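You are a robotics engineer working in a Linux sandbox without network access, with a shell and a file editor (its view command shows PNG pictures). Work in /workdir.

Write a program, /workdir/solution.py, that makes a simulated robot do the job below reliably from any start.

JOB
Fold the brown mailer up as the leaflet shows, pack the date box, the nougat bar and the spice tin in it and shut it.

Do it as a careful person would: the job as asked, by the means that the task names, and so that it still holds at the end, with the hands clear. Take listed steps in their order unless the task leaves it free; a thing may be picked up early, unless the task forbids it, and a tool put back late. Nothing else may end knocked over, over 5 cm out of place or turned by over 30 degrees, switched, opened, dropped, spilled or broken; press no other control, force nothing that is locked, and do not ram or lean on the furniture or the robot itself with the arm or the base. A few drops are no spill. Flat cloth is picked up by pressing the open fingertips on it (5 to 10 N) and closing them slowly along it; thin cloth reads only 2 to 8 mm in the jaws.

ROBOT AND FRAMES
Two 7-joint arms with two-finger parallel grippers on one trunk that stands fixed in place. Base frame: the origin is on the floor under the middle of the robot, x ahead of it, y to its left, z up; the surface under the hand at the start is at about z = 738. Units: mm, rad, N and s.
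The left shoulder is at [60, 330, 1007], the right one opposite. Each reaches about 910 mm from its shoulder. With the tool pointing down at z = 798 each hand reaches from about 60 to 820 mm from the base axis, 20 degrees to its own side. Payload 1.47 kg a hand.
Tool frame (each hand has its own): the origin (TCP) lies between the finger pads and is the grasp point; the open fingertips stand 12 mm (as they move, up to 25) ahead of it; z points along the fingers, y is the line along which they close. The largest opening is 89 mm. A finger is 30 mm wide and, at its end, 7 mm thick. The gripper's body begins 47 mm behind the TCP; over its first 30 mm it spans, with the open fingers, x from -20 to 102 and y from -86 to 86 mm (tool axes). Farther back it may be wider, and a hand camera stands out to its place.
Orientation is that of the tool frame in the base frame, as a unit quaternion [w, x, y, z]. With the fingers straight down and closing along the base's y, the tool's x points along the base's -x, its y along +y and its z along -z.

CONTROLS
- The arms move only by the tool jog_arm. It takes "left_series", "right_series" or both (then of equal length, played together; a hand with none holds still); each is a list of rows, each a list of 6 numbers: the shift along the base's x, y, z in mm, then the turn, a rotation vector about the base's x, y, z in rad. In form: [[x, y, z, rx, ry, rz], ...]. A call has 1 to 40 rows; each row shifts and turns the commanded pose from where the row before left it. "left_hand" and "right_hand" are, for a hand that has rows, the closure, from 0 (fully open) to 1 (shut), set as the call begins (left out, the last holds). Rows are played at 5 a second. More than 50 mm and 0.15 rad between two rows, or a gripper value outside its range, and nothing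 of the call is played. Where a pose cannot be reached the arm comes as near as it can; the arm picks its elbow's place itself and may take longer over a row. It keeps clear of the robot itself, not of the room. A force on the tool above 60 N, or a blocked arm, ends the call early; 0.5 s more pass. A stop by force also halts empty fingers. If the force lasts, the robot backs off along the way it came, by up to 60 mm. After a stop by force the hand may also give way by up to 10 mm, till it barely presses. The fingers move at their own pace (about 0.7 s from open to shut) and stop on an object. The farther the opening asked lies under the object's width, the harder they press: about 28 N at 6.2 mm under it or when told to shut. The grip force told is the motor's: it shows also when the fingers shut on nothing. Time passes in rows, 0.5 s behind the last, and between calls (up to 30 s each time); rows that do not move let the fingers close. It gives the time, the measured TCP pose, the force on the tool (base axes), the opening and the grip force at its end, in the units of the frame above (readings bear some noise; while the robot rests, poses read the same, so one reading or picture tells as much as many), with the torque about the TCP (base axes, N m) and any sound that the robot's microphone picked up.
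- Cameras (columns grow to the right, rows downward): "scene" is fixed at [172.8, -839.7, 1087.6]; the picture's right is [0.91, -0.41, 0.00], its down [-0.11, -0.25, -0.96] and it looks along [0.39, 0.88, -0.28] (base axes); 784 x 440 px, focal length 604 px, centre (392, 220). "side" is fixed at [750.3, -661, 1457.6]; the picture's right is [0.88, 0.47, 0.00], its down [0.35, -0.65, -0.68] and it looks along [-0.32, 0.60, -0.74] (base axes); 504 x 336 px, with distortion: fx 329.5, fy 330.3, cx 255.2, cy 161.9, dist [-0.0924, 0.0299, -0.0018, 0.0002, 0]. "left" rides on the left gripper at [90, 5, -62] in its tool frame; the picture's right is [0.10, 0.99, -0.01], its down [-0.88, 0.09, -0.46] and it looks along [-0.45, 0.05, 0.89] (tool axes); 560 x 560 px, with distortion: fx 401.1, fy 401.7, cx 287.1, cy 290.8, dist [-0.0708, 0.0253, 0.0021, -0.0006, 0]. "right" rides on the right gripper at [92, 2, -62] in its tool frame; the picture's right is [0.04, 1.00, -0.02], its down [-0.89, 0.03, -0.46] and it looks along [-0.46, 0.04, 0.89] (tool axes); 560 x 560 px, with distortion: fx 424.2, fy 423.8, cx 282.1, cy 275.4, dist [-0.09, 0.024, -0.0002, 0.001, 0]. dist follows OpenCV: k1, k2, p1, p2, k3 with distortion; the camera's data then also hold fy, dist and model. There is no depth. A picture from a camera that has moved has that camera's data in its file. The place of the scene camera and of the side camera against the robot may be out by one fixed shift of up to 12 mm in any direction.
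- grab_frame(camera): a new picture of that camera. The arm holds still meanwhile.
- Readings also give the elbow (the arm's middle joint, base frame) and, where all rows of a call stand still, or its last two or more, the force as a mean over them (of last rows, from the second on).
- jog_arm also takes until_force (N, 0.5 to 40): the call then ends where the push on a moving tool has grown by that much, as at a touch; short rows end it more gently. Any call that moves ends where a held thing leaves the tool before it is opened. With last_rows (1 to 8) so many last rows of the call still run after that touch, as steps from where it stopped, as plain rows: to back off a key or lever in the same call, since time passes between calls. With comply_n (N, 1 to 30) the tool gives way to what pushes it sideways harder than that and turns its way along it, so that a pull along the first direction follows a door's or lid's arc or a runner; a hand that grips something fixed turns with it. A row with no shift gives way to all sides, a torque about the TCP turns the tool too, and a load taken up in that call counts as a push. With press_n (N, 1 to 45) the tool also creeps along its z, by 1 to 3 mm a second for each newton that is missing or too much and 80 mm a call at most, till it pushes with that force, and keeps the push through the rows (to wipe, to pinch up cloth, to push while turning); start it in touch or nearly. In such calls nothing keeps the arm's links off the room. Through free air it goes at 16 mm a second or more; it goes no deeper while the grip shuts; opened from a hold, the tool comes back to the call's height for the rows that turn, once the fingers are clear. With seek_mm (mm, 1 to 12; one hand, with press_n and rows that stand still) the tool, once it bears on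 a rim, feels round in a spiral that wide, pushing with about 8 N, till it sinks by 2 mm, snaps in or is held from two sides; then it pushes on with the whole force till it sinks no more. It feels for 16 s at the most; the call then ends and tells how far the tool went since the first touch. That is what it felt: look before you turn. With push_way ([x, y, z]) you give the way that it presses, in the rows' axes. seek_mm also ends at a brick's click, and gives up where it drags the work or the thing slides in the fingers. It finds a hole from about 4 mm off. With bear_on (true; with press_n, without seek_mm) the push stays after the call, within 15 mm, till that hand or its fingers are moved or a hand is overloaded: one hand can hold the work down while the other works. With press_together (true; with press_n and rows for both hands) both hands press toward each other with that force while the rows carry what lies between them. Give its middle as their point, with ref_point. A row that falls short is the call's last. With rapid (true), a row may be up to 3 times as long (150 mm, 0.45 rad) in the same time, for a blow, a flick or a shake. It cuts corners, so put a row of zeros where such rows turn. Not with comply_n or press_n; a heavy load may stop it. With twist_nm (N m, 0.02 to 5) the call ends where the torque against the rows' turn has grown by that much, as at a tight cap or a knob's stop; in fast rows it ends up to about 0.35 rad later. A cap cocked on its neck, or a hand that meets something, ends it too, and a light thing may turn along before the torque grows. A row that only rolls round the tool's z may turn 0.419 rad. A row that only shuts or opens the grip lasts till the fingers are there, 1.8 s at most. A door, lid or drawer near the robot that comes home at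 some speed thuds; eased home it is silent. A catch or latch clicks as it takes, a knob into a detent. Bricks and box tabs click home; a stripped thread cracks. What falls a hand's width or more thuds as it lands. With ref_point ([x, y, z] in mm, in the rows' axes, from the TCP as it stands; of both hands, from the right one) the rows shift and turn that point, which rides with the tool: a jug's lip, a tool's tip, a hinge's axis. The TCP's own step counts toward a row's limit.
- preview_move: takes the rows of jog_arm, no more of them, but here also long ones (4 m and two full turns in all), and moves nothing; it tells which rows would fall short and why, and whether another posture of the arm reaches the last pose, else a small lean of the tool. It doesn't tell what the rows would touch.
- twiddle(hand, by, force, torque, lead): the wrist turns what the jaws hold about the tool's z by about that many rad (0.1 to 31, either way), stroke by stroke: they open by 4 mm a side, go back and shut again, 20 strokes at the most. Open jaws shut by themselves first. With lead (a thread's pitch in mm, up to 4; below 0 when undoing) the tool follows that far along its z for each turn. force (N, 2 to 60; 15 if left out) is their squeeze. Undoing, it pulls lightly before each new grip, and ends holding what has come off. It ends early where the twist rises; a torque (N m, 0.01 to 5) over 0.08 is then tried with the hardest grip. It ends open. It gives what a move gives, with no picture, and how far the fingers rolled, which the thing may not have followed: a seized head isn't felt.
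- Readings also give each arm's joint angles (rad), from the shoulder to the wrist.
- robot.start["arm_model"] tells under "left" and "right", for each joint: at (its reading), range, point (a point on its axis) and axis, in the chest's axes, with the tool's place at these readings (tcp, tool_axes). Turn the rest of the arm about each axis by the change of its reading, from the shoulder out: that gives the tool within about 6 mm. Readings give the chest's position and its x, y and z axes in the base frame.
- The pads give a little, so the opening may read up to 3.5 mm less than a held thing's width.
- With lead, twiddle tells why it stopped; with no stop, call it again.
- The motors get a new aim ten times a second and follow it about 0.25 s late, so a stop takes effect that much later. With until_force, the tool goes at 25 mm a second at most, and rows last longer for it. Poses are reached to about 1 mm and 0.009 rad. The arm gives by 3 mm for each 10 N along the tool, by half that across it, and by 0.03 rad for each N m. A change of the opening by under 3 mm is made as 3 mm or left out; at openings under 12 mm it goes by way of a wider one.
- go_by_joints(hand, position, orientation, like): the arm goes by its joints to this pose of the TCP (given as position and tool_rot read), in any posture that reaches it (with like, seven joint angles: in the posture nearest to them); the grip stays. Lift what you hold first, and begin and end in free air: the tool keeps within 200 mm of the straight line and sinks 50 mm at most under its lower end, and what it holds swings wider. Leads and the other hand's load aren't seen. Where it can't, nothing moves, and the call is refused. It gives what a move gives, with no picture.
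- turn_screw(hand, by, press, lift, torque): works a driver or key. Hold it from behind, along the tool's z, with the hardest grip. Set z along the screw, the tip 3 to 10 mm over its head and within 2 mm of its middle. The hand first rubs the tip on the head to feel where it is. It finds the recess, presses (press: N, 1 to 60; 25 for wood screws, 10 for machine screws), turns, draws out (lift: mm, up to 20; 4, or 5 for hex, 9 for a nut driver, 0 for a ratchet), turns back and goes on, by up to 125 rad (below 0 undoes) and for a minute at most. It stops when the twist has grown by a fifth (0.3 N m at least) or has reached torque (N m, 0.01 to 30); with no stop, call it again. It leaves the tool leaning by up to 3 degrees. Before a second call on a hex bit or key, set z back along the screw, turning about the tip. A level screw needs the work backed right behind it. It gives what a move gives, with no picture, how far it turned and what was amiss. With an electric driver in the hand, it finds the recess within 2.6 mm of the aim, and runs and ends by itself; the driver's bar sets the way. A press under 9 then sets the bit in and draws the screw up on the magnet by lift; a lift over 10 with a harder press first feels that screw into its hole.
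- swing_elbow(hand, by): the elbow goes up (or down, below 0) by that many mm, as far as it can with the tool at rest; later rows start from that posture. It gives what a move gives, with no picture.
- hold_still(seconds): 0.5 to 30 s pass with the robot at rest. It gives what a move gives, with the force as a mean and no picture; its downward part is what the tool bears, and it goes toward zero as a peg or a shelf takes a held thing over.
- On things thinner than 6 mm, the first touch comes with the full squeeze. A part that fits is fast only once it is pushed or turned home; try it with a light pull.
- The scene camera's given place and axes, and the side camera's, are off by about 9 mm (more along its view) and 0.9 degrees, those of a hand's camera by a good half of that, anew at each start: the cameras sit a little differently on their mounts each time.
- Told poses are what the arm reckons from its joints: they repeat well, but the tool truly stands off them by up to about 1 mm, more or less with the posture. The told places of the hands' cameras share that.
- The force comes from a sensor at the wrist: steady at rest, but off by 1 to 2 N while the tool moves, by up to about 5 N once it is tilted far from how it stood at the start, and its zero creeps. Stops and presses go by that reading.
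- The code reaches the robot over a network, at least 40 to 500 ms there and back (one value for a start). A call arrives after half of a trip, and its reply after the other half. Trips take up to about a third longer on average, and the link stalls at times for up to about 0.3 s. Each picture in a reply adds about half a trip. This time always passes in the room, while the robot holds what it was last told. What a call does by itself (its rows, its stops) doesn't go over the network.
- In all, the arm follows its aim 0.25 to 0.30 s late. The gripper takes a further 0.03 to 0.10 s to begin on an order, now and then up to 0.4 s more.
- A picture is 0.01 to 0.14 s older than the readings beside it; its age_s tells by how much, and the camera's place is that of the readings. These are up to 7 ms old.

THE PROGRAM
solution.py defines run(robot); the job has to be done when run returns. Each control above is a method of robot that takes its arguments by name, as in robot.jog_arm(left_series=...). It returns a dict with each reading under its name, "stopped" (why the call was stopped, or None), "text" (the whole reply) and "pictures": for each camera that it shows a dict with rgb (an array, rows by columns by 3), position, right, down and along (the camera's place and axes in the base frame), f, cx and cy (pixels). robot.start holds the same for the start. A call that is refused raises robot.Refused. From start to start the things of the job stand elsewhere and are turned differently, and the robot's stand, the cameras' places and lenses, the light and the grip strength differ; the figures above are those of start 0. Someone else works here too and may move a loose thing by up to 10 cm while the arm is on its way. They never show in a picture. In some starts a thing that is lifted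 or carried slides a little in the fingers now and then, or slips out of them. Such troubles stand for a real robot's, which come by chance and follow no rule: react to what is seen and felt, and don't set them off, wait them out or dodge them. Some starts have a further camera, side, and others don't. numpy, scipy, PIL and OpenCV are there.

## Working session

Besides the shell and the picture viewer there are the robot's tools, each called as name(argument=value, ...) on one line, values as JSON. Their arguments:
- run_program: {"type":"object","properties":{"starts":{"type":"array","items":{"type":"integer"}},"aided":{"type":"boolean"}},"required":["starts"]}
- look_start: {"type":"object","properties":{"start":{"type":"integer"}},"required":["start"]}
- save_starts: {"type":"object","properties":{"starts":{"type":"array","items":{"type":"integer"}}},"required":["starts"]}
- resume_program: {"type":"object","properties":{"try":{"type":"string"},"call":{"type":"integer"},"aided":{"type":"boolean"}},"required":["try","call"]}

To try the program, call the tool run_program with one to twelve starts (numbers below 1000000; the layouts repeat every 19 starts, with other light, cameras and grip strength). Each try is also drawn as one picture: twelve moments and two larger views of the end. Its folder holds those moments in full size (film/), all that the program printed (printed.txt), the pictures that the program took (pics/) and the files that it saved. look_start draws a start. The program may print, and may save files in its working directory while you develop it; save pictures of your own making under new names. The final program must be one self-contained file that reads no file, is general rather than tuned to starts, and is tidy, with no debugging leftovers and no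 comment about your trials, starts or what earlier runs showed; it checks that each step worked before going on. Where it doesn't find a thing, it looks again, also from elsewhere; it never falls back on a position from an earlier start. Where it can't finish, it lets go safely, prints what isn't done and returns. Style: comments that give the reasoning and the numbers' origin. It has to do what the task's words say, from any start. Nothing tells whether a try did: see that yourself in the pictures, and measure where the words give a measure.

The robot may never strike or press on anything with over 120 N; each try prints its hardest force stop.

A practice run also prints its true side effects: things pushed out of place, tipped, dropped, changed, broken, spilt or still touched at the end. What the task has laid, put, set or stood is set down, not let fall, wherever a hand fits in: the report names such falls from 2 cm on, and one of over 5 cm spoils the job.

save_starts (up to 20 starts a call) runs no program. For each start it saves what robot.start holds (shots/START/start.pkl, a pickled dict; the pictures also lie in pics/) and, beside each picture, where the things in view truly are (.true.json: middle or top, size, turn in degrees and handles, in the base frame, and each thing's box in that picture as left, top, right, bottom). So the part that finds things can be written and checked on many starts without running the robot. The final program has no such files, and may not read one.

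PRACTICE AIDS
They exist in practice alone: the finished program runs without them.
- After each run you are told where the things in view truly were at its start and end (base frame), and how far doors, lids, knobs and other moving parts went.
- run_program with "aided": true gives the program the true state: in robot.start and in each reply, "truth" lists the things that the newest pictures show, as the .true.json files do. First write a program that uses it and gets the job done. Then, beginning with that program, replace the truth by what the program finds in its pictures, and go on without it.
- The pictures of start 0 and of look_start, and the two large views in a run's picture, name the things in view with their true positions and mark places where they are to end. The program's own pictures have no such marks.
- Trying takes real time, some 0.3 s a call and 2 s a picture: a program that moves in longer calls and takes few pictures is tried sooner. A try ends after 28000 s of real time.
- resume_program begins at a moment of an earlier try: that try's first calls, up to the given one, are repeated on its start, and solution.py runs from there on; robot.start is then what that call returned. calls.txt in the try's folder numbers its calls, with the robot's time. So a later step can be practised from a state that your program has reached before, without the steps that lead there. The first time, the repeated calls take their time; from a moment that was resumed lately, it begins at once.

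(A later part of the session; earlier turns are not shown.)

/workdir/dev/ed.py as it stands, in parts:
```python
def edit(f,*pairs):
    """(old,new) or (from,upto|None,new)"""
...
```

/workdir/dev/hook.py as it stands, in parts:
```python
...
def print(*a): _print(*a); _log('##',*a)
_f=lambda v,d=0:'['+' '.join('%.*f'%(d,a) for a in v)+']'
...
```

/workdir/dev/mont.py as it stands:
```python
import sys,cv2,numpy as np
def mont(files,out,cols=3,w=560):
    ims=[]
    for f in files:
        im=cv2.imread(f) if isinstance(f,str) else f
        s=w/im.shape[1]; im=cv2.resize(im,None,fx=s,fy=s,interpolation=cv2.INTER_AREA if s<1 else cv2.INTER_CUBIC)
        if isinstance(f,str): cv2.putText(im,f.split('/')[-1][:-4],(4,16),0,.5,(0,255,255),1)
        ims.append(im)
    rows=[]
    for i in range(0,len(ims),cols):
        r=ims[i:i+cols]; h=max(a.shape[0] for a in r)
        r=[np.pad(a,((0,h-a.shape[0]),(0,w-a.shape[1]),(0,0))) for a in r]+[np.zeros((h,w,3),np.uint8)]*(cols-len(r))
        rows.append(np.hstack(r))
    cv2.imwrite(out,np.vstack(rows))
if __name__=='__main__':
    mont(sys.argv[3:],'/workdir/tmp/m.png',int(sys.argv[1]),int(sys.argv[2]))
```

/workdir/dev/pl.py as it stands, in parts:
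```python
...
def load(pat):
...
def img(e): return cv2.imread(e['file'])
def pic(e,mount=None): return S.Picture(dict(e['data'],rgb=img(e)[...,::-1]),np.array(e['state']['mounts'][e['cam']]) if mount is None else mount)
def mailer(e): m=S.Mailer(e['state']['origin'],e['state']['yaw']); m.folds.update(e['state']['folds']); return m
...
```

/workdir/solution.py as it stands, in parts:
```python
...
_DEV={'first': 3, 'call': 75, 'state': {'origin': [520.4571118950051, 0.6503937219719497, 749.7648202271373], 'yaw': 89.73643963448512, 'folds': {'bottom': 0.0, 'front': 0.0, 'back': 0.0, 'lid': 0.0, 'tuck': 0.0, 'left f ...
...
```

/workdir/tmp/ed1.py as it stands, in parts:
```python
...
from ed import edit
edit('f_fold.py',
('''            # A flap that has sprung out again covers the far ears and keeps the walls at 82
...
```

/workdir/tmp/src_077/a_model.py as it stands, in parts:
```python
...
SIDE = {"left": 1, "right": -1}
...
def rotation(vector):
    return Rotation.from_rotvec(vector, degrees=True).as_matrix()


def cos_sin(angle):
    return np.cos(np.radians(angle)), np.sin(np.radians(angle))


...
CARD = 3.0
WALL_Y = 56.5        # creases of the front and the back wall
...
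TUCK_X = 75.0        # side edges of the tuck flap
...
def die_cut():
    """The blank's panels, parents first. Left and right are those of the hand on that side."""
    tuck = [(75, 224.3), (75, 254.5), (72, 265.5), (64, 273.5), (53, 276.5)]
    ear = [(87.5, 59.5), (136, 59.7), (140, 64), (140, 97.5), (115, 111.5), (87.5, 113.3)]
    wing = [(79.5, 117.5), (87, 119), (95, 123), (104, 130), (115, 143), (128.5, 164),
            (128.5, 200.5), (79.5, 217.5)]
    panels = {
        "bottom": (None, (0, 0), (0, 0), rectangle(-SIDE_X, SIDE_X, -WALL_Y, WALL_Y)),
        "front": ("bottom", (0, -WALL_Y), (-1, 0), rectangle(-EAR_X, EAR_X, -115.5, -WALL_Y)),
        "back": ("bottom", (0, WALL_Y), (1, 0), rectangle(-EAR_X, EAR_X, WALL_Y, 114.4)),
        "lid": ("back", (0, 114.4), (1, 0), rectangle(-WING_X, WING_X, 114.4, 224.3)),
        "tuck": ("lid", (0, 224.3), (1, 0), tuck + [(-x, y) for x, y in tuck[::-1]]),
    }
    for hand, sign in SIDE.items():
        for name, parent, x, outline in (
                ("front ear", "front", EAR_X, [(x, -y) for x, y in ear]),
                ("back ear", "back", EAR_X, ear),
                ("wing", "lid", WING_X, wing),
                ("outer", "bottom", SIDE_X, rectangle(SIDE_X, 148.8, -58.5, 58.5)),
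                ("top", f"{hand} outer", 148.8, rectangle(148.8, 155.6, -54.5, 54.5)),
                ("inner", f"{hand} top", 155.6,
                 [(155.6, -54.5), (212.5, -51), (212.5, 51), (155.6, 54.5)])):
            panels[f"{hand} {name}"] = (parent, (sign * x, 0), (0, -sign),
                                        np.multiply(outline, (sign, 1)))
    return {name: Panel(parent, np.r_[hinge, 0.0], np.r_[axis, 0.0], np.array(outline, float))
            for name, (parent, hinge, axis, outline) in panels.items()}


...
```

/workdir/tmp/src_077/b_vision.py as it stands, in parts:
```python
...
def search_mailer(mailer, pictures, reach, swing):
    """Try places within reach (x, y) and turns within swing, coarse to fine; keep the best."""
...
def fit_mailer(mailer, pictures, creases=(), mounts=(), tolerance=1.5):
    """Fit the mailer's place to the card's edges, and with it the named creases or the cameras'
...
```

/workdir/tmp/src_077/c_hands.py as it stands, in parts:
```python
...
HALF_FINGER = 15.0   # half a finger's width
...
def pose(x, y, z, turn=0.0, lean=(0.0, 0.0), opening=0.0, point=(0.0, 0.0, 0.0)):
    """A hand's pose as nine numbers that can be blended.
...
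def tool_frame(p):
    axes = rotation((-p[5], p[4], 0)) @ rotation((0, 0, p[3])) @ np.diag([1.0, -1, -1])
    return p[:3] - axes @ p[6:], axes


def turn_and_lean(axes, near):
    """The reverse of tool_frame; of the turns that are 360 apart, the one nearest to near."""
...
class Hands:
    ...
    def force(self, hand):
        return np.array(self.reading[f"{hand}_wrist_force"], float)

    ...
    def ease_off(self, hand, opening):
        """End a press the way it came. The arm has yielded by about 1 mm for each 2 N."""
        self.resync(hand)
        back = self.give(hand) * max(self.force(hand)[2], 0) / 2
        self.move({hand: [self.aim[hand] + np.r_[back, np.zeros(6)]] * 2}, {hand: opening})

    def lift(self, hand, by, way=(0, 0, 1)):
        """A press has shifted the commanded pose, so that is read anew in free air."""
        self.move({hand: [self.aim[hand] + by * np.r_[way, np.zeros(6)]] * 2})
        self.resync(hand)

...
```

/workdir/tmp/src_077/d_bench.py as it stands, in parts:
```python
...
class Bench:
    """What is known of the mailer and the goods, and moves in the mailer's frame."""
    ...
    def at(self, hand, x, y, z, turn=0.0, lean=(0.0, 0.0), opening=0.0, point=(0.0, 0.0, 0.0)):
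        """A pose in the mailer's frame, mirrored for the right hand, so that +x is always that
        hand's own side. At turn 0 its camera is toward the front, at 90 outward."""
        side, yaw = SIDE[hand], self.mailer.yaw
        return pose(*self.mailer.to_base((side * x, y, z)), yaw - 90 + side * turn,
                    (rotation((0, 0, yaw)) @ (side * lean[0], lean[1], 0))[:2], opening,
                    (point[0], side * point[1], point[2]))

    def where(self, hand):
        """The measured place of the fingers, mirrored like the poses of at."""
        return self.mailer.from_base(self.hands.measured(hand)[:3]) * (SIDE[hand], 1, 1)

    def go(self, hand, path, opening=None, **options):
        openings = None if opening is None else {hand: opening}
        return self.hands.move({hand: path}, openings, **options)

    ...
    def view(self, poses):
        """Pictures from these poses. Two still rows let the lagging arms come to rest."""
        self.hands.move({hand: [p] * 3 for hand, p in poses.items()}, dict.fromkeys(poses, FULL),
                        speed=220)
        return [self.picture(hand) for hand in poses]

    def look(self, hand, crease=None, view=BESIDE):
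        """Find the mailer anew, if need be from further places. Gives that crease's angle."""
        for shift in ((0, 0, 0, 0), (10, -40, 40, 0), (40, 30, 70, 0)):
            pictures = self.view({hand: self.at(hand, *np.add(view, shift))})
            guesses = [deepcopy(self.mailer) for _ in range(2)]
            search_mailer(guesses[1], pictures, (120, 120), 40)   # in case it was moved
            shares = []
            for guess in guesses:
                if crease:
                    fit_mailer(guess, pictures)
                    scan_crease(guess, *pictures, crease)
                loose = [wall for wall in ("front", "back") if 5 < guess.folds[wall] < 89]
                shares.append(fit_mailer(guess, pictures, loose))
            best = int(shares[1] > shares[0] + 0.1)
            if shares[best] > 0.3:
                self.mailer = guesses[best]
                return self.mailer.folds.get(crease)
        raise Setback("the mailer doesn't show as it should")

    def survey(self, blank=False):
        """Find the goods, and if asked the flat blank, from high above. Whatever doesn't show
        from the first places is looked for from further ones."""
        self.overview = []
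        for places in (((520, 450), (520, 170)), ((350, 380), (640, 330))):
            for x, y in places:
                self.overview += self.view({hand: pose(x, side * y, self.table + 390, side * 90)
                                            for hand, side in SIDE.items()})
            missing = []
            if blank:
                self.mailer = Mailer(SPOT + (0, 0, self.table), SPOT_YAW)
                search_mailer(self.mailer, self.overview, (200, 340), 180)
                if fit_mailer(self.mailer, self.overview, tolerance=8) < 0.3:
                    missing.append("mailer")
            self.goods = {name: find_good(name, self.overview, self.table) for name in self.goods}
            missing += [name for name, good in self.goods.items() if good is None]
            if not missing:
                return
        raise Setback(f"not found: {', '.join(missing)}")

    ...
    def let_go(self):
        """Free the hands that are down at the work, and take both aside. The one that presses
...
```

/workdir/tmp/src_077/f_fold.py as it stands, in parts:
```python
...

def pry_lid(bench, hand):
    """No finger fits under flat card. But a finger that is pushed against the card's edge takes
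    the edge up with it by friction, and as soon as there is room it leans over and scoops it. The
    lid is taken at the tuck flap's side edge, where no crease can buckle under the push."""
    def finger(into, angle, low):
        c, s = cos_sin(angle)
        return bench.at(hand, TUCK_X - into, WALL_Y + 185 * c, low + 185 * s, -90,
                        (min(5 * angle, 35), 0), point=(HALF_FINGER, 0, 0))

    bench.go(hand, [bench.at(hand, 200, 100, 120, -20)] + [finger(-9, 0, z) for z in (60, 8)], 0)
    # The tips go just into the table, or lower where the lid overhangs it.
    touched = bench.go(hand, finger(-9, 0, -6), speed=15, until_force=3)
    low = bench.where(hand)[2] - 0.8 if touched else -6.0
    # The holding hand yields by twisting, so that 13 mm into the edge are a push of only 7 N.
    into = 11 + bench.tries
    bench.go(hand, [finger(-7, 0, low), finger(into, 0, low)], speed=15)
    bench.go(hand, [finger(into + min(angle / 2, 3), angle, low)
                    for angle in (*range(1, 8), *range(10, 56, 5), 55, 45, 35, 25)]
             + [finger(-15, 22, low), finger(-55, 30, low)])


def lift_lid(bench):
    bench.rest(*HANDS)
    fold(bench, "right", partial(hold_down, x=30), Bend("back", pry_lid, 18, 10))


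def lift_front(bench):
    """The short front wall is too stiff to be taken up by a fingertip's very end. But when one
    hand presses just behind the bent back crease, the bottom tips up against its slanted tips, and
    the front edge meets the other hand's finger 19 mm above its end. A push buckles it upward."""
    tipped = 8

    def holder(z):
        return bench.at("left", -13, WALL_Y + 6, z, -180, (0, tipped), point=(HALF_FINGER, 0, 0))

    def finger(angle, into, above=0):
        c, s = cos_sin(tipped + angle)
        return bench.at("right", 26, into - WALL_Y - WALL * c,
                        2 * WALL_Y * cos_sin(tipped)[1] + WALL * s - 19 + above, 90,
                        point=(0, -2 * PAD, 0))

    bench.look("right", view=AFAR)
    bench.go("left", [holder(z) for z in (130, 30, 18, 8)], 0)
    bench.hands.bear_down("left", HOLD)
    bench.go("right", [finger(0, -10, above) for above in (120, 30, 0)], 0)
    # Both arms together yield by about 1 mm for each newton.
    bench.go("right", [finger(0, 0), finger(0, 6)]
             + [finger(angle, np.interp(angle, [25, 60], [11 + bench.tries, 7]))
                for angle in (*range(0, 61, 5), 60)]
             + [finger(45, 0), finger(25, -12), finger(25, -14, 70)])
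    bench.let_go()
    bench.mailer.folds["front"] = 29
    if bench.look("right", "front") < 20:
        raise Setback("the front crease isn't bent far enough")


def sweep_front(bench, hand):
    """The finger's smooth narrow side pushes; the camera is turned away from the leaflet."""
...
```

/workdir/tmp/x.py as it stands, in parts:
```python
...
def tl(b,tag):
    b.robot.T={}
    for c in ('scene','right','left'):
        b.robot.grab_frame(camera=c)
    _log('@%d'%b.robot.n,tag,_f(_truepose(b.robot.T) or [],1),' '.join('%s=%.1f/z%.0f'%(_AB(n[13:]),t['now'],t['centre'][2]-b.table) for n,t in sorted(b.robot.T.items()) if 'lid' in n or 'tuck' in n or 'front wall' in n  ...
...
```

```bash
cd /workdir; sed -n 1,76p src/b_vision.py; sed -n 190,206p src/b_vision.py; cat dev/pl.py
```

```text
# ---------------------------------------------------------------------------------------------
# Seeing

# Length and width of each of the goods as it lies flat; they differ by some percent.
GOODS = {"date box": (115, 46), "nougat bar": (95, 32), "spice tin": (52, 52)}
GOODS_HEIGHT = 18.0
# How much of a good must show its colour: green, pink, and the orange rim of the tin's pale lid.
COLOUR_SHARE = {"date box": 0.1, "nougat bar": 0.3, "spice tin": 0.03}

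Good = namedtuple("Good", "centre yaw length width")


class Picture:
    """A hand camera's picture. mount is that camera's shift and turn against its told place."""

    def __init__(self, data, mount):
        self.position = np.array(data["position"], float)
        self.axes = np.array([data["right"], data["down"], data["along"]], float)
        self.focal = np.array([data["f"], data.get("fy", data["f"])], float)
        self.centre = np.array([data["cx"], data["cy"]], float) - 0.5
        self.dist = np.array(data.get("dist", np.zeros(5)), float)
        self.mount = mount
        # Ratios of the colour channels hardly change in shadow. The warmth of the blue table
        # is about -0.4, that of brown card +0.4.
        smooth = cv2.GaussianBlur(np.asarray(data["rgb"], np.float32), (0, 0), 0.7)
        red, green, blue = np.log(smooth + 6).transpose(2, 0, 1)
        self.warmth = red - blue
        bluest = self.warmth <= np.percentile(self.warmth, 20)
        self.blue = self.warmth < min(0.42 * np.median(self.warmth[bluest]), -0.1)
        # How green, how pink and how bright an orange a pixel is. About half of the table's own
        # pinkness comes from the colour cast, which the nougat bar shares.
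        self.likeness = {"date box": np.minimum(green - red, green - blue),
                         "nougat bar": red + blue - 2 * green,
                         "spice tin": self.warmth + red / 2}
        pink = self.likeness["nougat bar"] > np.median(self.likeness["nougat bar"][bluest]) / 2 + 0.12
        self.coloured = {"date box": self.likeness["date box"] > 0.12,
                         "nougat bar": pink & (red - green > 0.05) & (blue - green > -0.2),
                         "spice tin": (red - green > 0.25) & (red - blue > 0.45)}
        # Shadow and gloss make the table's colour paler but keep its hue. What has another hue,
        # or is both pale and bright, as a glossy carton is, lies on the table or beyond it.
        tint = (red - green) + 1j * (blue - green)
        tint /= np.median(tint.real[bluest]) + 1j * np.median(tint.imag[bluest]) + 1e-6
        bright = green > np.median(green[bluest]) + 0.35
        self.foreign = (tint.real < np.where(bright, 0.3, 0.1)) | (np.abs(tint.imag) > 0.45)

    @property
    def eye(self):
        return self.position + self.mount[:3] @ self.axes

    def project(self, points):
        local = (points - self.eye) @ (rotation(self.mount[3:]) @ self.axes).T
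        depth = np.maximum(local[..., 2], 1.0)
        x, y = local[..., 0] / depth, local[..., 1] / depth
        k1, k2, p1, p2, k3 = self.dist
        r = x * x + y * y
        gain = 1 + r * (k1 + r * (k2 + r * k3))
        gain = np.where(r < 1.5, gain, 10.0)   # the lens model holds only within the view
        bent = np.stack([x * gain + 2 * p1 * x * y + p2 * (r + 2 * x * x),
                         y * gain + p1 * (r + 2 * y * y) + 2 * p2 * x * y], -1)
        return bent * self.focal + self.centre

    def sample(self, image, points):
        """The image's values where these points show; NaN outside the picture."""
        pixels = self.project(points)
        return map_coordinates(np.asarray(image, np.float32), [pixels[..., 1], pixels[..., 0]],
                               order=1, cval=np.nan)

    def onto(self, pixels, z):
        """Where the rays of these pixels meet the level z."""
        bent = (np.reshape(pixels, (-1, 1, 2)) - self.centre) / self.focal
        straight = cv2.undistortPoints(bent, np.eye(3), self.dist)[:, 0]
        rays = np.c_[straight, np.ones(len(straight))] @ rotation(self.mount[3:]) @ self.axes
        eye = self.eye
        return eye[:2] + rays[:, :2] * (z - eye[2]) / np.minimum(rays[:, 2:], -0.05)




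def patches(picture, name):
    """Outlines of whatever stands out from the table and has some of that good's colour. A good
    that touches something else in the picture is told from it by its colour alone. Such an
    outline comes with some doubt, since a shadow on card can look the same."""
    coloured = picture.coloured[name]
    for mask, doubt in ((picture.foreign, 0.0), (coloured, 0.4)):
        mask = cv2.medianBlur(mask.astype(np.uint8), 3)
        mask = cv2.morphologyEx(mask, cv2.MORPH_CLOSE, np.ones((3, 3), np.uint8))
        for contour in cv2.findContours(mask, cv2.RETR_LIST, cv2.CHAIN_APPROX_SIMPLE)[0]:
            hull = cv2.convexHull(contour)
            if cv2.contourArea(contour) > 300 and 1 < hull.min() and hull.max() < len(mask) - 2:
                if coloured[cv2.fillConvexPoly(0 * mask, hull, 1) > 0].mean() > COLOUR_SHARE[name]:
                    yield hull, doubt


"""load pictures of a run"""
import pickle,glob,cv2,numpy as np,sys,types
S=types.ModuleType('S'); exec(compile(''.join(open(f).read() for f in sorted(glob.glob('/workdir/src/*.py'))),'solution','exec'),S.__dict__)
from mont import mont
def load(pat):
    out=[]
    for d in sorted(glob.glob('/workdir/runs/'+pat+('' if '_' in pat else '*'))):
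        try: L=pickle.load(open(d+'/pics.pkl','rb'))
        except Exception: continue
        fs=sorted(glob.glob(d+'/pics/*.png'),key=lambda f:int(f.split('/')[-1].split('_')[0]))[-len(L):]
        for e,f in zip(L,fs):
            assert f.endswith(e['cam']+'.png'),(f,e['cam']); e['file']=f; e['run']=d.split('/')[-1]; e['T']={t['name']:t for t in e['truth'] or []}; out.append(e)
    return out
def img(e): return cv2.imread(e['file'])
def pic(e,mount=None): return S.Picture(dict(e['data'],rgb=img(e)[...,::-1]),np.array(e['state']['mounts'][e['cam']]) if mount is None else mount)
def mailer(e): m=S.Mailer(e['state']['origin'],e['state']['yaw']); m.folds.update(e['state']['folds']); return m
def tag(e,im=None):
    im=img(e) if im is None else im; cv2.putText(im,'%s #%d %s'%(e['run'],e['n'],e['who'].split(':')[0]),(4,22),0,.7,(0,255,255),2); return im
if __name__=='__main__':
    L=load(sys.argv[1]); ns=sys.argv[4:]
    mont([tag(e) for e in L if not ns or str(e['n']) in ns or any(not n.isdigit() and n in e['who'] for n in ns)],'/workdir/tmp/m.png',int(sys.argv[2]),int(sys.argv[3]))
```

resume_program(try="077_start71", call=75, aided=true)

```text
start 71: the program ran to its end; ended at 267 s after 47 calls; force stops 1, the hardest at 60 N; side effects: none; picture: runs/078_start71/film.png
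truly, at the start (base frame, mm): brown mailer middle [456.0, -60.0, 751.0], turned 12.0 degrees; date box middle [467.0, -348.0, 758.0], turned -21.0 degrees; brown mailer inside top [455.0, -56.0, 752.0], turned 12.0 degrees; nougat bar middle [509.0, 308.0, 757.0], turned 8.0 degrees; spice tin middle [317.0, -236.0, 758.0], turned -60.0 degrees; brown mailer front wall middle [474.0, -143.0, 751.0], turned to 0.0 degrees (shut 90.0, open 0.0); brown mailer left front ear middle [364.0, -166.0, 751.0], turned to -0.0 degrees (shut 90.0, open 0.0); brown mailer right front ear middle [584.0, -119.0, 751.0], turned to -0.0 degrees (shut 90.0, open 0.0); brown mailer left outer wall middle [339.0, -85.0, 751.0], turned to -0.0 degrees (shut 90.0, open 0.0); brown mailer right lid wing middle [519.0, 128.0, 751.0], turned to 0.0 degrees (shut 90.0, open 0.0); brown mailer lid middle [421.0, 106.0, 751.0], turned to -0.0 degrees (shut 90.0, open 0.0); brown mailer left wall top middle [307.0, -92.0, 751.0], turned to -0.0 degrees (shut 90.0, open 0.0); brown mailer tuck flap middle [404.0, 184.0, 751.0], turned to -0.0 degrees (shut 90.0, open 0.0); brown mailer left inner wall middle [276.0, -99.0, 751.0], turned to -0.0 degrees (shut 90.0, open 0.0); brown mailer back wall middle [438.0, 24.0, 751.0], turned to -0.0 degrees (shut 90.0, open 0.0); brown mailer right back ear middle [548.0, 46.0, 751.0], turned to 0.0 degrees (shut 90.0, open 0.0)
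truly, at the end (base frame, mm): brown mailer middle [517.0, 5.0, 751.0], turned 84.0 degrees; date box middle [467.0, -348.0, 758.0], turned -21.0 degrees; brown mailer inside top [513.0, 6.0, 752.0], turned 84.0 degrees; nougat bar middle [509.0, 308.0, 757.0], turned 8.0 degrees; spice tin middle [349.0, -419.0, 758.0], turned -105.0 degrees; brown mailer right inner wall middle [536.0, 188.0, 751.0], turned to -0.0 degrees (shut 90.0, open 0.0); brown mailer left inner wall middle [499.0, -178.0, 751.0], turned to -0.0 degrees (shut 90.0, open 0.0); brown mailer right wall top middle [533.0, 157.0, 751.0], turned to 0.0 degrees (shut 90.0, open 0.0); brown mailer left wall top middle [502.0, -146.0, 751.0], turned to 0.1 degrees (shut 90.0, open 0.0); brown mailer right outer wall middle [529.0, 125.0, 751.0], turned to 0.0 degrees (shut 90.0, open 0.0); brown mailer left front ear middle [590.0, -115.0, 751.0], turned to 0.0 degrees (shut 90.0, open 0.0); brown mailer left outer wall middle [505.0, -114.0, 751.0], turned to 0.0 degrees (shut 90.0, open 0.0); brown mailer right front ear middle [612.0, 108.0, 751.0], turned to 0.0 degrees (shut 90.0, open 0.0); brown mailer right back ear middle [445.0, 125.0, 751.0], turned to 0.0 degrees (shut 90.0, open 0.0); brown mailer left back ear middle [422.0, -98.0, 751.0], turned to 0.0 degrees (shut 90.0, open 0.0); brown mailer right lid wing middle [358.0, 123.0, 751.0], turned to 0.3 degrees (shut 90.0, open 0.0)
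truly, parts that move: brown mailer front wall turns from 90 (shut) to 0 (open) degrees: 0 at the start, 0 to 0 on the way, 0 at the end; brown mailer left front ear turns from 90 (shut) to 0 (open) degrees: -0 at the start, -0 to -0 on the way, 0 at the end; brown mailer right front ear turns from 90 (shut) to 0 (open) degrees: -0 at the start, -0 to -0 on the way, 0 at the end; brown mailer left outer wall turns from 90 (shut) to 0 (open) degrees: -0 at the start, -0 to -0 on the way, 0 at the end; brown mailer right lid wing turns from 90 (shut) to 0 (open) degrees: 0 at the start, 0 to 0.3 on the way, 0.3 at the end; brown mailer lid turns from 90 (shut) to 0 (open) degrees: -0 at the start, -0.5 to 6.1 on the way, -0.3 at the end; brown mailer left wall top turns from 90 (shut) to 0 (open) degrees: -0 at the start, -0 to 0.1 on the way, 0.1 at the end; brown mailer tuck flap turns from 90 (shut) to 0 (open) degrees: -0 at the start, -0 to 0.2 on the way, 0.1 at the end
Setback while trying to x: stopped in row 4 (right hand): the force on the tool passed its limit at 60 N (the readings are from after the stop); the commanded pose is now the measured one
```

```bash
cd /workdir; grep -E "RES|##" $(ls -d runs/* | tail -1)/log.txt | cut -c1-150; python - <<'E'
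import sys; sys.path.insert(0,'dev')
import pl, numpy as np, cv2
from mont import mont
L=[e for e in pl.load('077_start58') if e['cam']=='left'][:4]
ims=[]
for e in (L[0],L[2]):
    p=pl.pic(e)
    ims+= [pl.img(e), cv2.cvtColor(p.foreign.astype(np.uint8)*255,cv2.COLOR_GRAY2BGR), cv2.cvtColor(p.coloured['nougat bar'].astype(np.uint8)*255,cv2.COLOR_GRAY2BGR)]
mont(ims,'tmp/m.png',3,380)
E
```

```text
@87 RES (11, 3, 5, -0.8) f0 [-1.6 -8.9 7.1] f1 [-1.7 -3.7 0.0] [520.0 2.6 87.5] B=8.0
@95 RES (7, 2, 5, -0.8) f0 [-0.6 -10.2 7.0] f1 [-1.1 -2.9 -0.7] [519.0 4.0 86.1] B=7.9
@103 RES (5, 2, 5, -0.8) f0 [-1.2 -11.3 8.1] f1 [-1.3 -2.7 -1.1] [518.4 4.6 85.3] B=7.8
@111 RES (7, 2, 5, 0) f0 [-0.7 -8.7 4.5] f1 [-1.0 -3.7 -1.0] [517.4 5.6 84.1] B=8.1
## Setback while trying to x: stopped in row 4 (right hand): the force on the tool passed its limit at 60 N (the readings are from after the stop); th
## dev stop
## end t267 real 184 cpu 1
```

View /workdir/tmp/m.png

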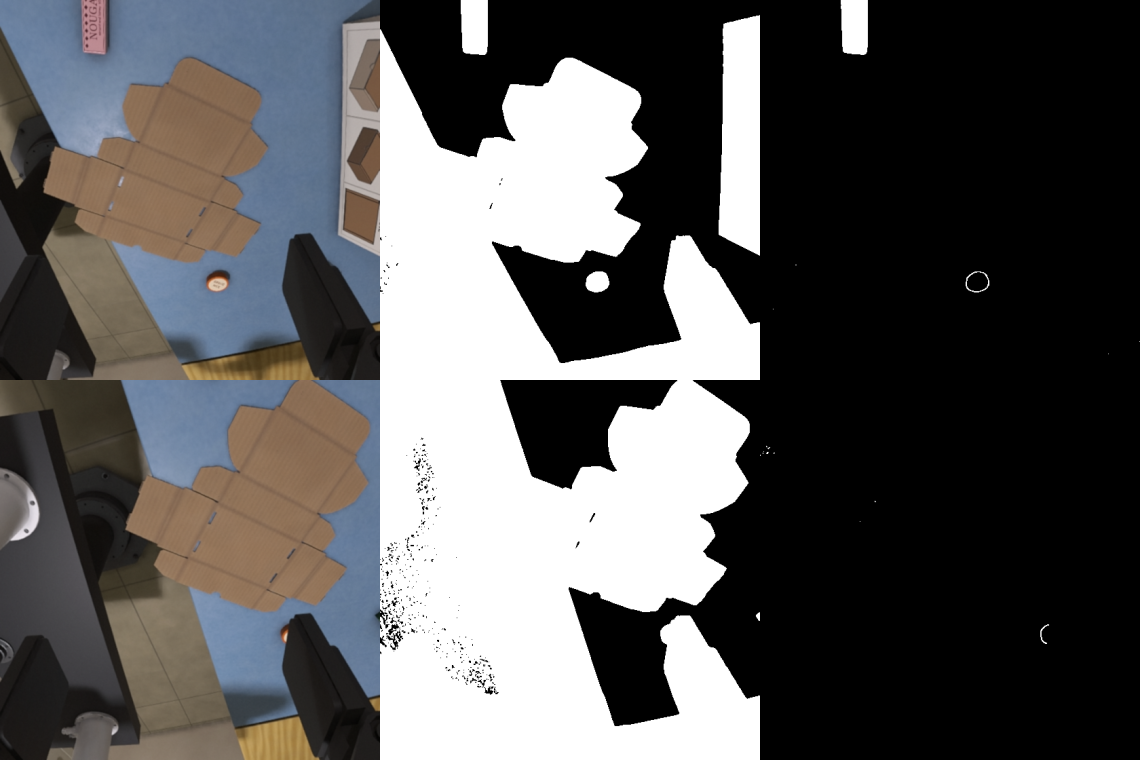

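```bash
cd /workdir; python - <<'E'
import sys; sys.path.insert(0,'dev')
from ed import edit
s=open('src/f_fold.py').read()
a=s.index('def pry_lid'); b=s.index('def lift_lid')
new='''def pry_lid(bench, hand):
    """No finger fits under flat card. But a finger that is pushed against the card's edge takes
    the edge up with it by friction. As soon as there is room it leans over, and rolls on the edge
    until one corner is under the card. The lid is taken at the tuck flap's side edge, where no
    crease can buckle under the push."""
    def finger(into, angle, low):
        c, s = cos_sin(angle)
        slope, roll = min(5 * angle, 40), min(2 * angle, angle + 10, 45)
        turn, lean = turn_and_lean(
            rotation((angle, 0, 0)) @ rotation((0, slope, 0))
            @ tool_frame(pose(0, 0, 0, 180 + min(angle / 2, 6), (0, roll)))[1], 180)
        return bench.at(hand, TUCK_X - into, WALL_Y + 185 * c, low + 185 * s, turn - 270, lean,
                        point=(HALF_FINGER, 0, 0))

    bench.go(hand, [bench.at(hand, 200, 100, 120, -20)] + [finger(-9, 0, z) for z in (60, 8)], 0)
    # The tips go just into the table, or lower where the lid overhangs it.
    touched = bench.go(hand, finger(-9, 0, -6), speed=15, until_force=3)
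    low = bench.where(hand)[2] - 0.2 if touched else -6.0
    # The holding hand yields by twisting, so that 9 mm into the edge are a push of 3 to 6 N.
    into = 9 + bench.tries
    bench.go(hand, [finger(-7, 0, low), finger(into, 0, low)], speed=15)
    bench.go(hand, [finger(into + min(angle / 3, 5), angle, low)
                    for angle in (*range(1, 10), *range(10, 56, 5), 55, 45, 35, 25)]
             + [finger(-15, 22, low), finger(-55, 30, low)])


'''
open('src/f_fold.py','w').write(s[:a]+new+s[b:])
edit('f_fold.py',
('''    def holder(z):
        return bench.at("left", -13, WALL_Y + 6, z, -180, (0, tipped), point=(HALF_FINGER, 0, 0))
''','''    def holder(z, y=WALL_Y + 6, lean=tipped):
        return bench.at("left", -13, y, z, -180, (0, lean), point=(HALF_FINGER, 0, 0))
'''),
('''             + [finger(45, 0), finger(25, -12), finger(25, -14, 70)])
    bench.let_go()
    bench.mailer.folds["front"] = 29
''','''             + [finger(45, 0), finger(25, -12), finger(25, -14, 70)])
    # The lid's weight may keep the blank tipped, so the bottom is stroked down again.
    bench.hands.ease_off("left", 0)
    bench.hands.lift("left", 8)
    bench.go("left", [holder(8, 45, 0), holder(5, 30, 0)], speed=40)
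    bench.let_go()
    bench.mailer.folds.update(front=28, back=12)
'''))
edit('a_model.py',('"bottom": (None, (0, 0), (0, 0), rectangle','"bottom": (None, (0, WALL_Y), (-1, 0), rectangle'))
edit('d_bench.py',
('''            guesses = [deepcopy(self.mailer) for _ in range(2)]
            search_mailer(guesses[1], pictures, (120, 120), 40)   # in case it was moved
''','''            guesses = [deepcopy(self.mailer) for _ in range(2)]
            search_mailer(guesses[1], pictures, (120, 120), 40)   # in case it was moved
'''),
('''        for places in (((520, 450), (520, 170)), ((350, 380), (640, 330))):
            for x, y in places:
                self.overview += self.view({hand: pose(x, side * y, self.table + 390, side * 90)
                                            for hand, side in SIDE.items()})
''','''        for places in (((520, 450, 0), (520, 170, 0)),
                       ((380, 400, 10), (520, 480, 22), (640, 330, 0))):
            for x, y, tilt in places:
                self.overview += self.view({
                    hand: pose(x, side * y, self.table + 390, side * 90, (0, -side * tilt))
                    for hand, side in SIDE.items()})
'''))
E
sed -n 77,189p src/b_vision.py; dev/ss 3 4 | cut -c1-180 | tail -17
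```

```text
def contrast(picture, points, outward):
    """For each edge point, how much it has card inside and table outside, from -1 to 1."""
    inside, outside = (np.clip(picture.sample(picture.warmth, points + way * outward), -0.2, 0.3)
                       for way in (-1, 1))
    return np.nan_to_num(inside - outside) / 0.5


def search_mailer(mailer, pictures, reach, swing):
    """Try places within reach (x, y) and turns within swing, coarse to fine; keep the best."""
    for step, turn_step in ((20, 10), (6, 3)):
        shifts = np.array([(x, y, 0) for x in np.arange(-reach[0], reach[0] + 1, step)
                           for y in np.arange(-reach[1], reach[1] + 1, step)])
        turns = np.arange(-swing, swing + 1, turn_step)
        scores = np.zeros((len(turns), len(shifts)))
        for picture in pictures:
            edge = mailer.silhouette(picture.eye)
            some = slice(None, None, max(1, len(edge.points) // 70))
            for row, turn in zip(scores, rotation(np.outer(turns, (0, 0, 1)))):
                points = (edge.points[some] - mailer.origin) @ turn.T + mailer.origin
                row += contrast(picture, points + shifts[:, None],
                                0.8 * step * edge.outward[some] @ turn.T).sum(1)
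        best_turn, best_shift = np.unravel_index(scores.argmax(), scores.shape)
        mailer.origin += shifts[best_shift]
        mailer.yaw = nearest(mailer.yaw + turns[best_turn], 90)
        reach, swing = (24, 24), 12


def find_edges(picture, edge, reach):
    """How far outward (mm) of each silhouette point the card ends; NaN where no end shows."""
    offsets = np.arange(-reach - 4, reach + 4.1, 0.5)
    profile = picture.sample(picture.warmth,
                             edge.points[:, None] + offsets[:, None] * edge.outward[:, None])
    seen = ~np.isnan(profile).any(1)
    profile = np.clip(np.nan_to_num(profile), -0.6, 0.5)
    level = uniform_filter1d(profile, 5, axis=1)
    at = (level[:, 5:-11] - level[:, 11:-5]).argmax(1) + 8
    rows = np.arange(len(at))
    card, ground = level[rows, at - 6], level[rows, at + 6]
    # The share of card colour in a window across the edge gives its place within the window.
    window = profile[rows[:, None], at[:, None] + np.arange(-4, 5)]
    share = (window - ground[:, None]) / np.maximum(card - ground, 0.01)[:, None]
    found = offsets[at] + 0.5 * (np.clip(share, 0, 1).sum(1) - 4.5)
    return np.where(seen & (card > 0.1) & (card - ground > 0.24), found, np.nan)


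def fit_mailer(mailer, pictures, creases=(), mounts=(), tolerance=1.5):
    """Fit the mailer's place to the card's edges, and with it the named creases or the cameras'
    mounts. Gives the share of the silhouette that was found within tolerance."""
    def apply(values):
        mailer.origin[:2], mailer.yaw = values[:2], values[2]
        rest = list(values[3:])
        for name in creases:
            mailer.folds[name] = rest.pop(0)
        for mount, part in zip(mounts, np.reshape(rest, (-1, 6))):
            mount[:] = part

    def misfit(values):
        apply(values)
        turns, shifts = mailer.frames()
        errors = []
        for picture, panel, flat, target, normal in matches:
            points = np.einsum("nij,nj->ni", turns[panel], flat) + shifts[panel]
            errors.append(np.sum((picture.project(points) - target) * normal, axis=1))
        return np.concatenate(errors + [(values - prior) / spread])

    # A weak pull toward the present values steadies whatever the pictures don't show.
    prior = np.concatenate([mailer.origin[:2], [mailer.yaw],
                            [mailer.folds[name] for name in creases], *mounts])
    spread = np.array([100.0] * 3 + [30.0] * len(creases)
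                      + [10, 10, 10, 1, 1, 1] * len(mounts))
    leeway = np.array([np.inf] * 3 + [6.0] * len(creases) + [np.inf] * 6 * len(mounts))
    values = prior
    for reach in (14, 7, 3):
        matches, in_view = [], 0
        for picture in pictures:
            edge = mailer.silhouette(picture.eye)
            in_view += np.isfinite(picture.sample(picture.warmth, edge.points)).sum()
            offset = find_edges(picture, edge, reach)
            ok = np.isfinite(offset)
            found = edge.points[ok] + offset[ok, None] * edge.outward[ok]
            target = picture.project(found)
            normal = picture.project(found + edge.outward[ok]) - target
            normal /= np.sum(normal ** 2, axis=1, keepdims=True)   # errors come out in mm
            matches.append((picture, edge.panel[ok], edge.flat[ok], target, normal))
        values = least_squares(misfit, values, bounds=(prior - leeway, prior + leeway),
                               loss="cauchy", f_scale=reach / 4, x_scale="jac", max_nfev=20).x
        errors = misfit(values)[:-len(prior)]
    return np.sum(np.abs(errors) < tolerance) / max(in_view, 40)


def shadow(mailer, picture):
    """The pixels that the mailer covers."""
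    mask = np.zeros(picture.warmth.shape, np.uint8)
    for panel, turn, shift in zip(PANELS.values(), *mailer.frames()):
        corners = np.vstack([np.insert(panel.outline, 2, face * CARD / 2, 1) for face in (-1, 1)])
        pixels = np.round(picture.project(corners @ turn.T + shift)).astype(np.int32)
        cv2.fillConvexPoly(mask, cv2.convexHull(pixels), 1)
    return mask > 0


def scan_crease(mailer, picture, name):
    """Fold a crease to the angle at which the mailer covers the most card and the least table.
    What is neither, the floor or a hand in front, counts a little against it. The floor is 0.2
    to 0.35 less warm than card. Only the lid bends backward."""
    def score(angle):
        mailer.folds[name] = angle
        return evidence[shadow(mailer, picture)].sum() - abs(angle - expected)

    expected = mailer.folds[name]
    card = np.percentile(picture.warmth[shadow(mailer, picture)], 60)
    evidence = np.interp(picture.warmth - card, [-0.2, -0.12], [-0.4, 1])
    evidence[picture.blue] = -1
    mailer.folds[name] = max(np.arange(-60.0 if name == "lid" else 0.0, 101, 2), key=score)
== 3 lift the lid's edge (try 0) call 0 t0
@3 look [515.0 -0.0 736.8 90.0] err[0.0 0.0 0.0] sh[]
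 5 hold_down:1118/bear_down t14 L[18.0 3.3 8.2]F[-4 -6 29]w89.1  L+pad/base:15 L-pad/base:14
@7 look [513.8 1.1 736.8 90.0] err[0.0 0.0 0.0] sh[]
 9 pry_lid:1137 t21 L[17.7 3.7 8.1]F[-3 -3 29]w89.1 R[-99.0 241.5 -0.1] as was asked R-pad/table:2
 10 pry_lid:1141 t23 L[19.6 4.6 8.0]F[0 -1 29]w89.1 R[-84.3 243.0 -0.0]F[-5 2 1]  R-pad/table:4 R-pad/TF:1 R+pad/TF:5 R+pad/table:3
 11 pry_lid:1142 t30 L[21.0 5.4 7.8]F[2 -0 28]w89.1 R[-140.8 222.9 83.8]  R-pad/table:1 R+pad/TF:4 R-pad/TF:5
@14 look [510.8 4.0 736.8 88.2] err[0.0 0.0 0.0] sh[] B=20(20)
 15 ease_off:581 t36 L[12.5 -3.4 11.7]w88.7  L+pad/base:13 L-pad/base:11
== 4 lift the front wall's edge (try 0) call 17 t42
@19 look [512.1 1.2 736.8 88.3] err[0.0 0.0 0.0] sh[] B=20(20)
 21 lift_front:1169/bear_down t54 L[-10.7 51.1 5.0]F[-5 -5 29]  L+pad/BW:12 L-pad/BW:19 L+pad/base:1 L-pad/base:1
 23 lift_front:1172 t61 L[-9.6 53.4 4.8]F[-3 -2 28] R[-26.0 -133.0 98.9]w-1.1  R+fing/FW:4 L+pad/base:8
 24 ease_off:581 t62 L[-12.6 48.2 8.9]  L+pad/BW:9 L-pad/BW:16
@33 look [510.1 3.6 736.8 88.0] err[0.0 0.0 0.0] sh[] F=27(27) B=12(12)
## The mailer is folded, packed and shut.
## end t78 real 10 cpu 11
```

```bash
cd /workdir; python - <<'E'
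import sys; sys.path.insert(0,'dev')
from ed import edit
edit('f_fold.py',('holder(5, 30, 0)','holder(CARD, 30, 0)'))
edit('d_bench.py',
('''            shares = []
            for guess in guesses:''','''            if 5 < self.mailer.folds["back"] < 30:   # or in case it has tipped onto its lid
                guesses.append(deepcopy(self.mailer))
                guesses[2].folds["bottom"] = self.mailer.folds["back"]
            shares = []
            for guess in guesses:'''),
('''                loose = [wall for wall in ("front", "back") if 5 < guess.folds[wall] < 89]
''','''                loose = [name for name in ("bottom", "front", "back") if 5 < guess.folds[name] < 89]
'''),
('''            best = int(shares[1] > shares[0] + 0.1)
            if shares[best] > 0.3:
                self.mailer = guesses[best]
''','''            best = np.argmax([shares[0] + 0.1] + shares[1:])
            if shares[best] > 0.3:
                self.mailer = guesses[best]
                self.mailer.folds["bottom"] = 0.0   # the next hand that holds it lays it flat
'''))
import pl, numpy as np
S=pl.S
from copy import deepcopy
for run in ('077_start59','077_start64','077_start75','077_start66'):
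    L=[e for e in pl.load(run) if 'look' in e['who']]
    L=[e for e in L if 15<e['state']['folds']['front']<45][:3]
    for e in L:
        p=pl.pic(e); out=[]
        for tip in (0,12):
            m=pl.mailer(e); m.folds.update(back=12,bottom=tip,front=28)
            sh=S.fit_mailer(m,[p],[n for n in ('bottom','front','back') if m.folds[n]>5])
            out.append((round(sh,2),m.origin[:2].round(1).tolist(),[round(m.folds[n]) for n in ('bottom','front','back')]))
        print(run,e['n'],out)
E
cat > tmp/x1.py <<'E'
_g0=Bench.go
def _go(s,hand,path,opening=None,**o):
    if hand=='right' and len(np.atleast_2d(path))>22 and not _DEV.get('did'):
        _DEV['did']=1
        for a,b_ in ((0,10),(10,14),(14,20)):
            _g0(s,hand,path[a:b_]); tl(s,'RES f %s'%_f(s.hands.force(hand),1))
        path=path[20:]
    return _g0(s,hand,path,opening,**o)
Bench.go=_go
E
cat dev/xp.py tmp/x1.py > tmp/x.py; dev/mk first=3 last=4 tries=2 run=077_start71 extra=tmp/x.py
```

```text
077_start59 136 [(np.float64(0.32), [517.7, 1.4], [0, 23, 6]), (np.float64(0.58), [517.2, 2.3], [12, 28, 14])]
077_start59 138 [(np.float64(0.34), [515.5, 2.0], [0, 34, 6]), (np.float64(0.59), [516.9, 2.0], [12, 28, 14])]
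077_start59 140 [(np.float64(0.21), [517.1, 1.6], [0, 25, 6]), (np.float64(0.61), [517.0, 2.6], [12, 28, 12])]
077_start64 121 [(np.float64(0.25), [520.3, 7.3], [0, 23, 6]), (np.float64(0.66), [519.5, 8.9], [13, 26, 14])]
077_start64 123 [(np.float64(0.33), [518.5, 8.2], [0, 33, 6]), (np.float64(0.66), [519.3, 8.9], [13, 25, 14])]
077_start64 125 [(np.float64(0.19), [519.9, 8.4], [0, 24, 6]), (np.float64(0.66), [519.5, 9.6], [13, 25, 13])]
077_start75 178 [(np.float64(0.24), [519.2, 1.3], [0, 24, 6]), (np.float64(0.64), [518.7, 2.6], [12, 27, 12])]
077_start75 180 [(np.float64(0.32), [518.1, 1.8], [0, 32, 6]), (np.float64(0.63), [518.8, 2.5], [12, 26, 12])]
077_start75 182 [(np.float64(0.26), [520.0, -0.2], [0, 23, 6]), (np.float64(0.68), [519.2, 2.1], [12, 28, 12])]
077_start66 187 [(np.float64(0.3), [519.5, 1.8], [0, 23, 6]), (np.float64(0.78), [518.7, 3.4], [12, 26, 13])]
077_start66 189 [(np.float64(0.37), [517.6, 3.3], [0, 32, 6]), (np.float64(0.77), [518.3, 4.0], [12, 26, 12])]
077_start66 191 [(np.float64(0.23), [519.1, 2.8], [0, 24, 6]), (np.float64(0.75), [518.4, 4.0], [12, 25, 12])]
resume at call 75
```

resume_program(try="077_start71", call=75, aided=true)

```text
start 71: the program ran to its end; ended at 301 s after 68 calls; force stops 0; side effects: none; picture: runs/079_start71/film.png
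truly, at the start (base frame, mm): brown mailer middle [456.0, -60.0, 751.0], turned 12.0 degrees; date box middle [467.0, -348.0, 758.0], turned -21.0 degrees; brown mailer inside top [455.0, -56.0, 752.0], turned 12.0 degrees; nougat bar middle [509.0, 308.0, 757.0], turned 8.0 degrees; spice tin middle [317.0, -236.0, 758.0], turned -60.0 degrees; brown mailer front wall middle [474.0, -143.0, 751.0], turned to 0.0 degrees (shut 90.0, open 0.0); brown mailer left front ear middle [364.0, -166.0, 751.0], turned to -0.0 degrees (shut 90.0, open 0.0); brown mailer right front ear middle [584.0, -119.0, 751.0], turned to -0.0 degrees (shut 90.0, open 0.0); brown mailer left outer wall middle [339.0, -85.0, 751.0], turned to -0.0 degrees (shut 90.0, open 0.0); brown mailer right lid wing middle [519.0, 128.0, 751.0], turned to 0.0 degrees (shut 90.0, open 0.0); brown mailer lid middle [421.0, 106.0, 751.0], turned to -0.0 degrees (shut 90.0, open 0.0); brown mailer left wall top middle [307.0, -92.0, 751.0], turned to -0.0 degrees (shut 90.0, open 0.0); brown mailer tuck flap middle [404.0, 184.0, 751.0], turned to -0.0 degrees (shut 90.0, open 0.0); brown mailer left inner wall middle [276.0, -99.0, 751.0], turned to -0.0 degrees (shut 90.0, open 0.0); brown mailer back wall middle [438.0, 24.0, 751.0], turned to -0.0 degrees (shut 90.0, open 0.0); brown mailer right back ear middle [548.0, 46.0, 751.0], turned to 0.0 degrees (shut 90.0, open 0.0)
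truly, at the end (base frame, mm): brown mailer middle [516.0, 8.0, 751.0], turned 85.0 degrees; date box middle [467.0, -348.0, 758.0], turned -21.0 degrees; brown mailer inside top [512.0, 8.0, 752.0], turned 85.0 degrees; nougat bar middle [509.0, 308.0, 757.0], turned 8.0 degrees; spice tin middle [349.0, -419.0, 758.0], turned -105.0 degrees; brown mailer right inner wall middle [532.0, 192.0, 752.0], turned to -0.0 degrees (shut 90.0, open 0.0); brown mailer left inner wall middle [501.0, -175.0, 752.0], turned to -0.0 degrees (shut 90.0, open 0.0); brown mailer right wall top middle [529.0, 160.0, 752.0], turned to 0.0 degrees (shut 90.0, open 0.0); brown mailer left wall top middle [504.0, -144.0, 752.0], turned to 0.1 degrees (shut 90.0, open 0.0); brown mailer right outer wall middle [526.0, 128.0, 751.0], turned to 0.8 degrees (shut 90.0, open 0.0); brown mailer left front ear middle [591.0, -111.0, 751.0], turned to 0.0 degrees (shut 90.0, open 0.0); brown mailer left outer wall middle [507.0, -111.0, 751.0], turned to 0.8 degrees (shut 90.0, open 0.0); brown mailer right front ear middle [609.0, 113.0, 751.0], turned to 0.0 degrees (shut 90.0, open 0.0); brown mailer right back ear middle [442.0, 127.0, 757.0], turned to 0.0 degrees (shut 90.0, open 0.0); brown mailer left back ear middle [424.0, -97.0, 757.0], turned to 0.2 degrees (shut 90.0, open 0.0); brown mailer right lid wing middle [358.0, 122.0, 776.0], turned to 0.0 degrees (shut 90.0, open 0.0)
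truly, parts that move: brown mailer front wall turns from 90 (shut) to 0 (open) degrees: 0 at the start, 0 to 0.1 on the way, 0.1 at the end; brown mailer left front ear turns from 90 (shut) to 0 (open) degrees: -0 at the start, -0 to -0 on the way, 0 at the end; brown mailer right front ear turns from 90 (shut) to 0 (open) degrees: -0 at the start, -0 to -0 on the way, 0 at the end; brown mailer left outer wall turns from 90 (shut) to 0 (open) degrees: -0 at the start, -0 to 2.3 on the way, 0.8 at the end; brown mailer right lid wing turns from 90 (shut) to 0 (open) degrees: 0 at the start, 0 to 0 on the way, 0 at the end; brown mailer lid turns from 90 (shut) to 0 (open) degrees: -0 at the start, -0 to 0.3 on the way, 0 at the end; brown mailer left wall top turns from 90 (shut) to 0 (open) degrees: -0 at the start, -0 to 0.1 on the way, 0.1 at the end; brown mailer tuck flap turns from 90 (shut) to 0 (open) degrees: -0 at the start, -0.1 to 0.7 on the way, 0.7 at the end
Setback while trying to lift the lid's edge: the back crease isn't bent far enough
Setback while trying to lift the front wall's edge: a pose is out of reach
Setback while trying to lift the front wall's edge: a pose is out of reach
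```

```bash
cd /workdir; grep -E "^@|##|pry_lid" $(ls -d runs/* | tail -1)/log.txt | cut -c1-170
```

```text
@78 look [520.0 1.1 749.8 89.7] err[-0.9 0.9 0.2] sh[0.91 0.91] 
@82 look [519.6 1.0 749.8 89.7] err[-1.0 0.6 0.1] sh[0.69 0.69 0.69 0.69] 
 83 pry_lid:1139 t170 L[17.2 5.2 7.1]F[-5 0 30]w90.0/2.5 R[-98.2 241.2 8.6]F[0 0 0]w0.0/23 
 84 pry_lid:1141 t171 L[17.2 5.2 7.1]F[-5 0 30]w90.0/2.3 R[-97.7 242.0 -0.2]F[0 -0 0]w0.0/23 stopped in row 5 (right hand): touch
 85 pry_lid:1145 t173 L[18.6 6.0 6.6]F[-2 2 30]w90.0/3 R[-83.9 241.7 -0.1]F[-7 1 4]w0.0/22 
 86 pry_lid:1146 t176 L[19.3 5.7 6.6]F[-2 2 32]w90.5/3 R[-73.1 241.4 22.6]F[0 0 0]w0.0/23 
@89 RES f [0.0 0.3 0.3] [520.4 2.4 87.7] BW=-0.0/z1 FW=0.0/z1 LLW=0.0/z1 L=0.0/z1 TF=-0.1/z1
 90 pry_lid:1146 t178 L[19.3 5.7 6.6]F[-1 3 33]w90.5/3 R[-71.3 222.6 83.6]F[0 -0 0]w0.0/23 
@93 RES f [0.1 0.4 0.0] [520.4 2.4 87.7] BW=-0.0/z1 FW=0.0/z1 LLW=0.0/z1 L=0.0/z1 TF=-0.1/z1
 94 pry_lid:1146 t181 L[19.3 5.6 6.5]F[-1 2 32]w90.5/3 R[-71.4 171.5 145.8]F[0 0 0]w0.0/23 
@97 RES f [0.0 0.2 0.3] [520.4 2.4 87.7] BW=-0.0/z1 FW=0.0/z1 L=0.0/z1
 98 pry_lid:1146 t185 L[19.3 5.5 6.5]F[-2 2 32]w90.5/3.2 R[-140.1 223.0 82.7]F[0 0 -0]w0.0/23 
@101 look [519.1 2.6 749.8 88.0] err[-1.3 0.2 0.3] sh[0.47 0.71 0.47 0.71 0.39 0.46] 
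## Setback while trying to lift the lid's edge: the back crease isn't bent far enough
@108 look [518.5 3.6 749.8 88.1] err[-1.3 0.6 -0.0] sh[0.91 0.91] 
@112 look [518.5 3.2 749.8 88.1] err[-1.3 0.2 0.0] sh[0.69 0.69 0.69 0.69] 
 113 pry_lid:1139 t222 L[17.0 5.1 6.4]F[-4 2 32]w90.0/2.6 R[-99.4 243.2 6.7]F[0 0 0]w0.0/22 
 114 pry_lid:1141 t223 L[17.0 5.1 6.4]F[-5 1 31]w90.0/2.7 R[-99.2 243.8 -0.2]F[0 0 0]w0.0/23 stopped in row 4 (right hand): touch
 115 pry_lid:1145 t225 L[18.4 5.5 6.3]F[-2 2 32]w90.5/3 R[-83.9 241.2 -0.2]F[-8 2 5]w0.0/22 
 116 pry_lid:1146 t232 L[19.7 4.9 6.2]F[-1 1 32]w90.5/3.6 R[-140.8 221.9 82.7]F[1 0 1]w0.0/22 
@119 look [518.4 5.9 749.8 86.2] err[-1.4 0.1 0.3] sh[0.59 0.60 0.59 0.60 0.23 0.26] B=17(17)
@125 look [518.2 6.4 749.8 86.1] err[-1.1 0.7 0.2] sh[0.86 0.86 0.30] B=17
## Setback while trying to lift the front wall's edge: a pose is out of reach
@135 look [516.2 6.9 749.8 85.5] err[-1.1 1.2 0.2] sh[0.83 0.83 0.46] B=12
## Setback while trying to lift the front wall's edge: a pose is out of reach
## dev stop
## end t301 real 177 cpu 3
```

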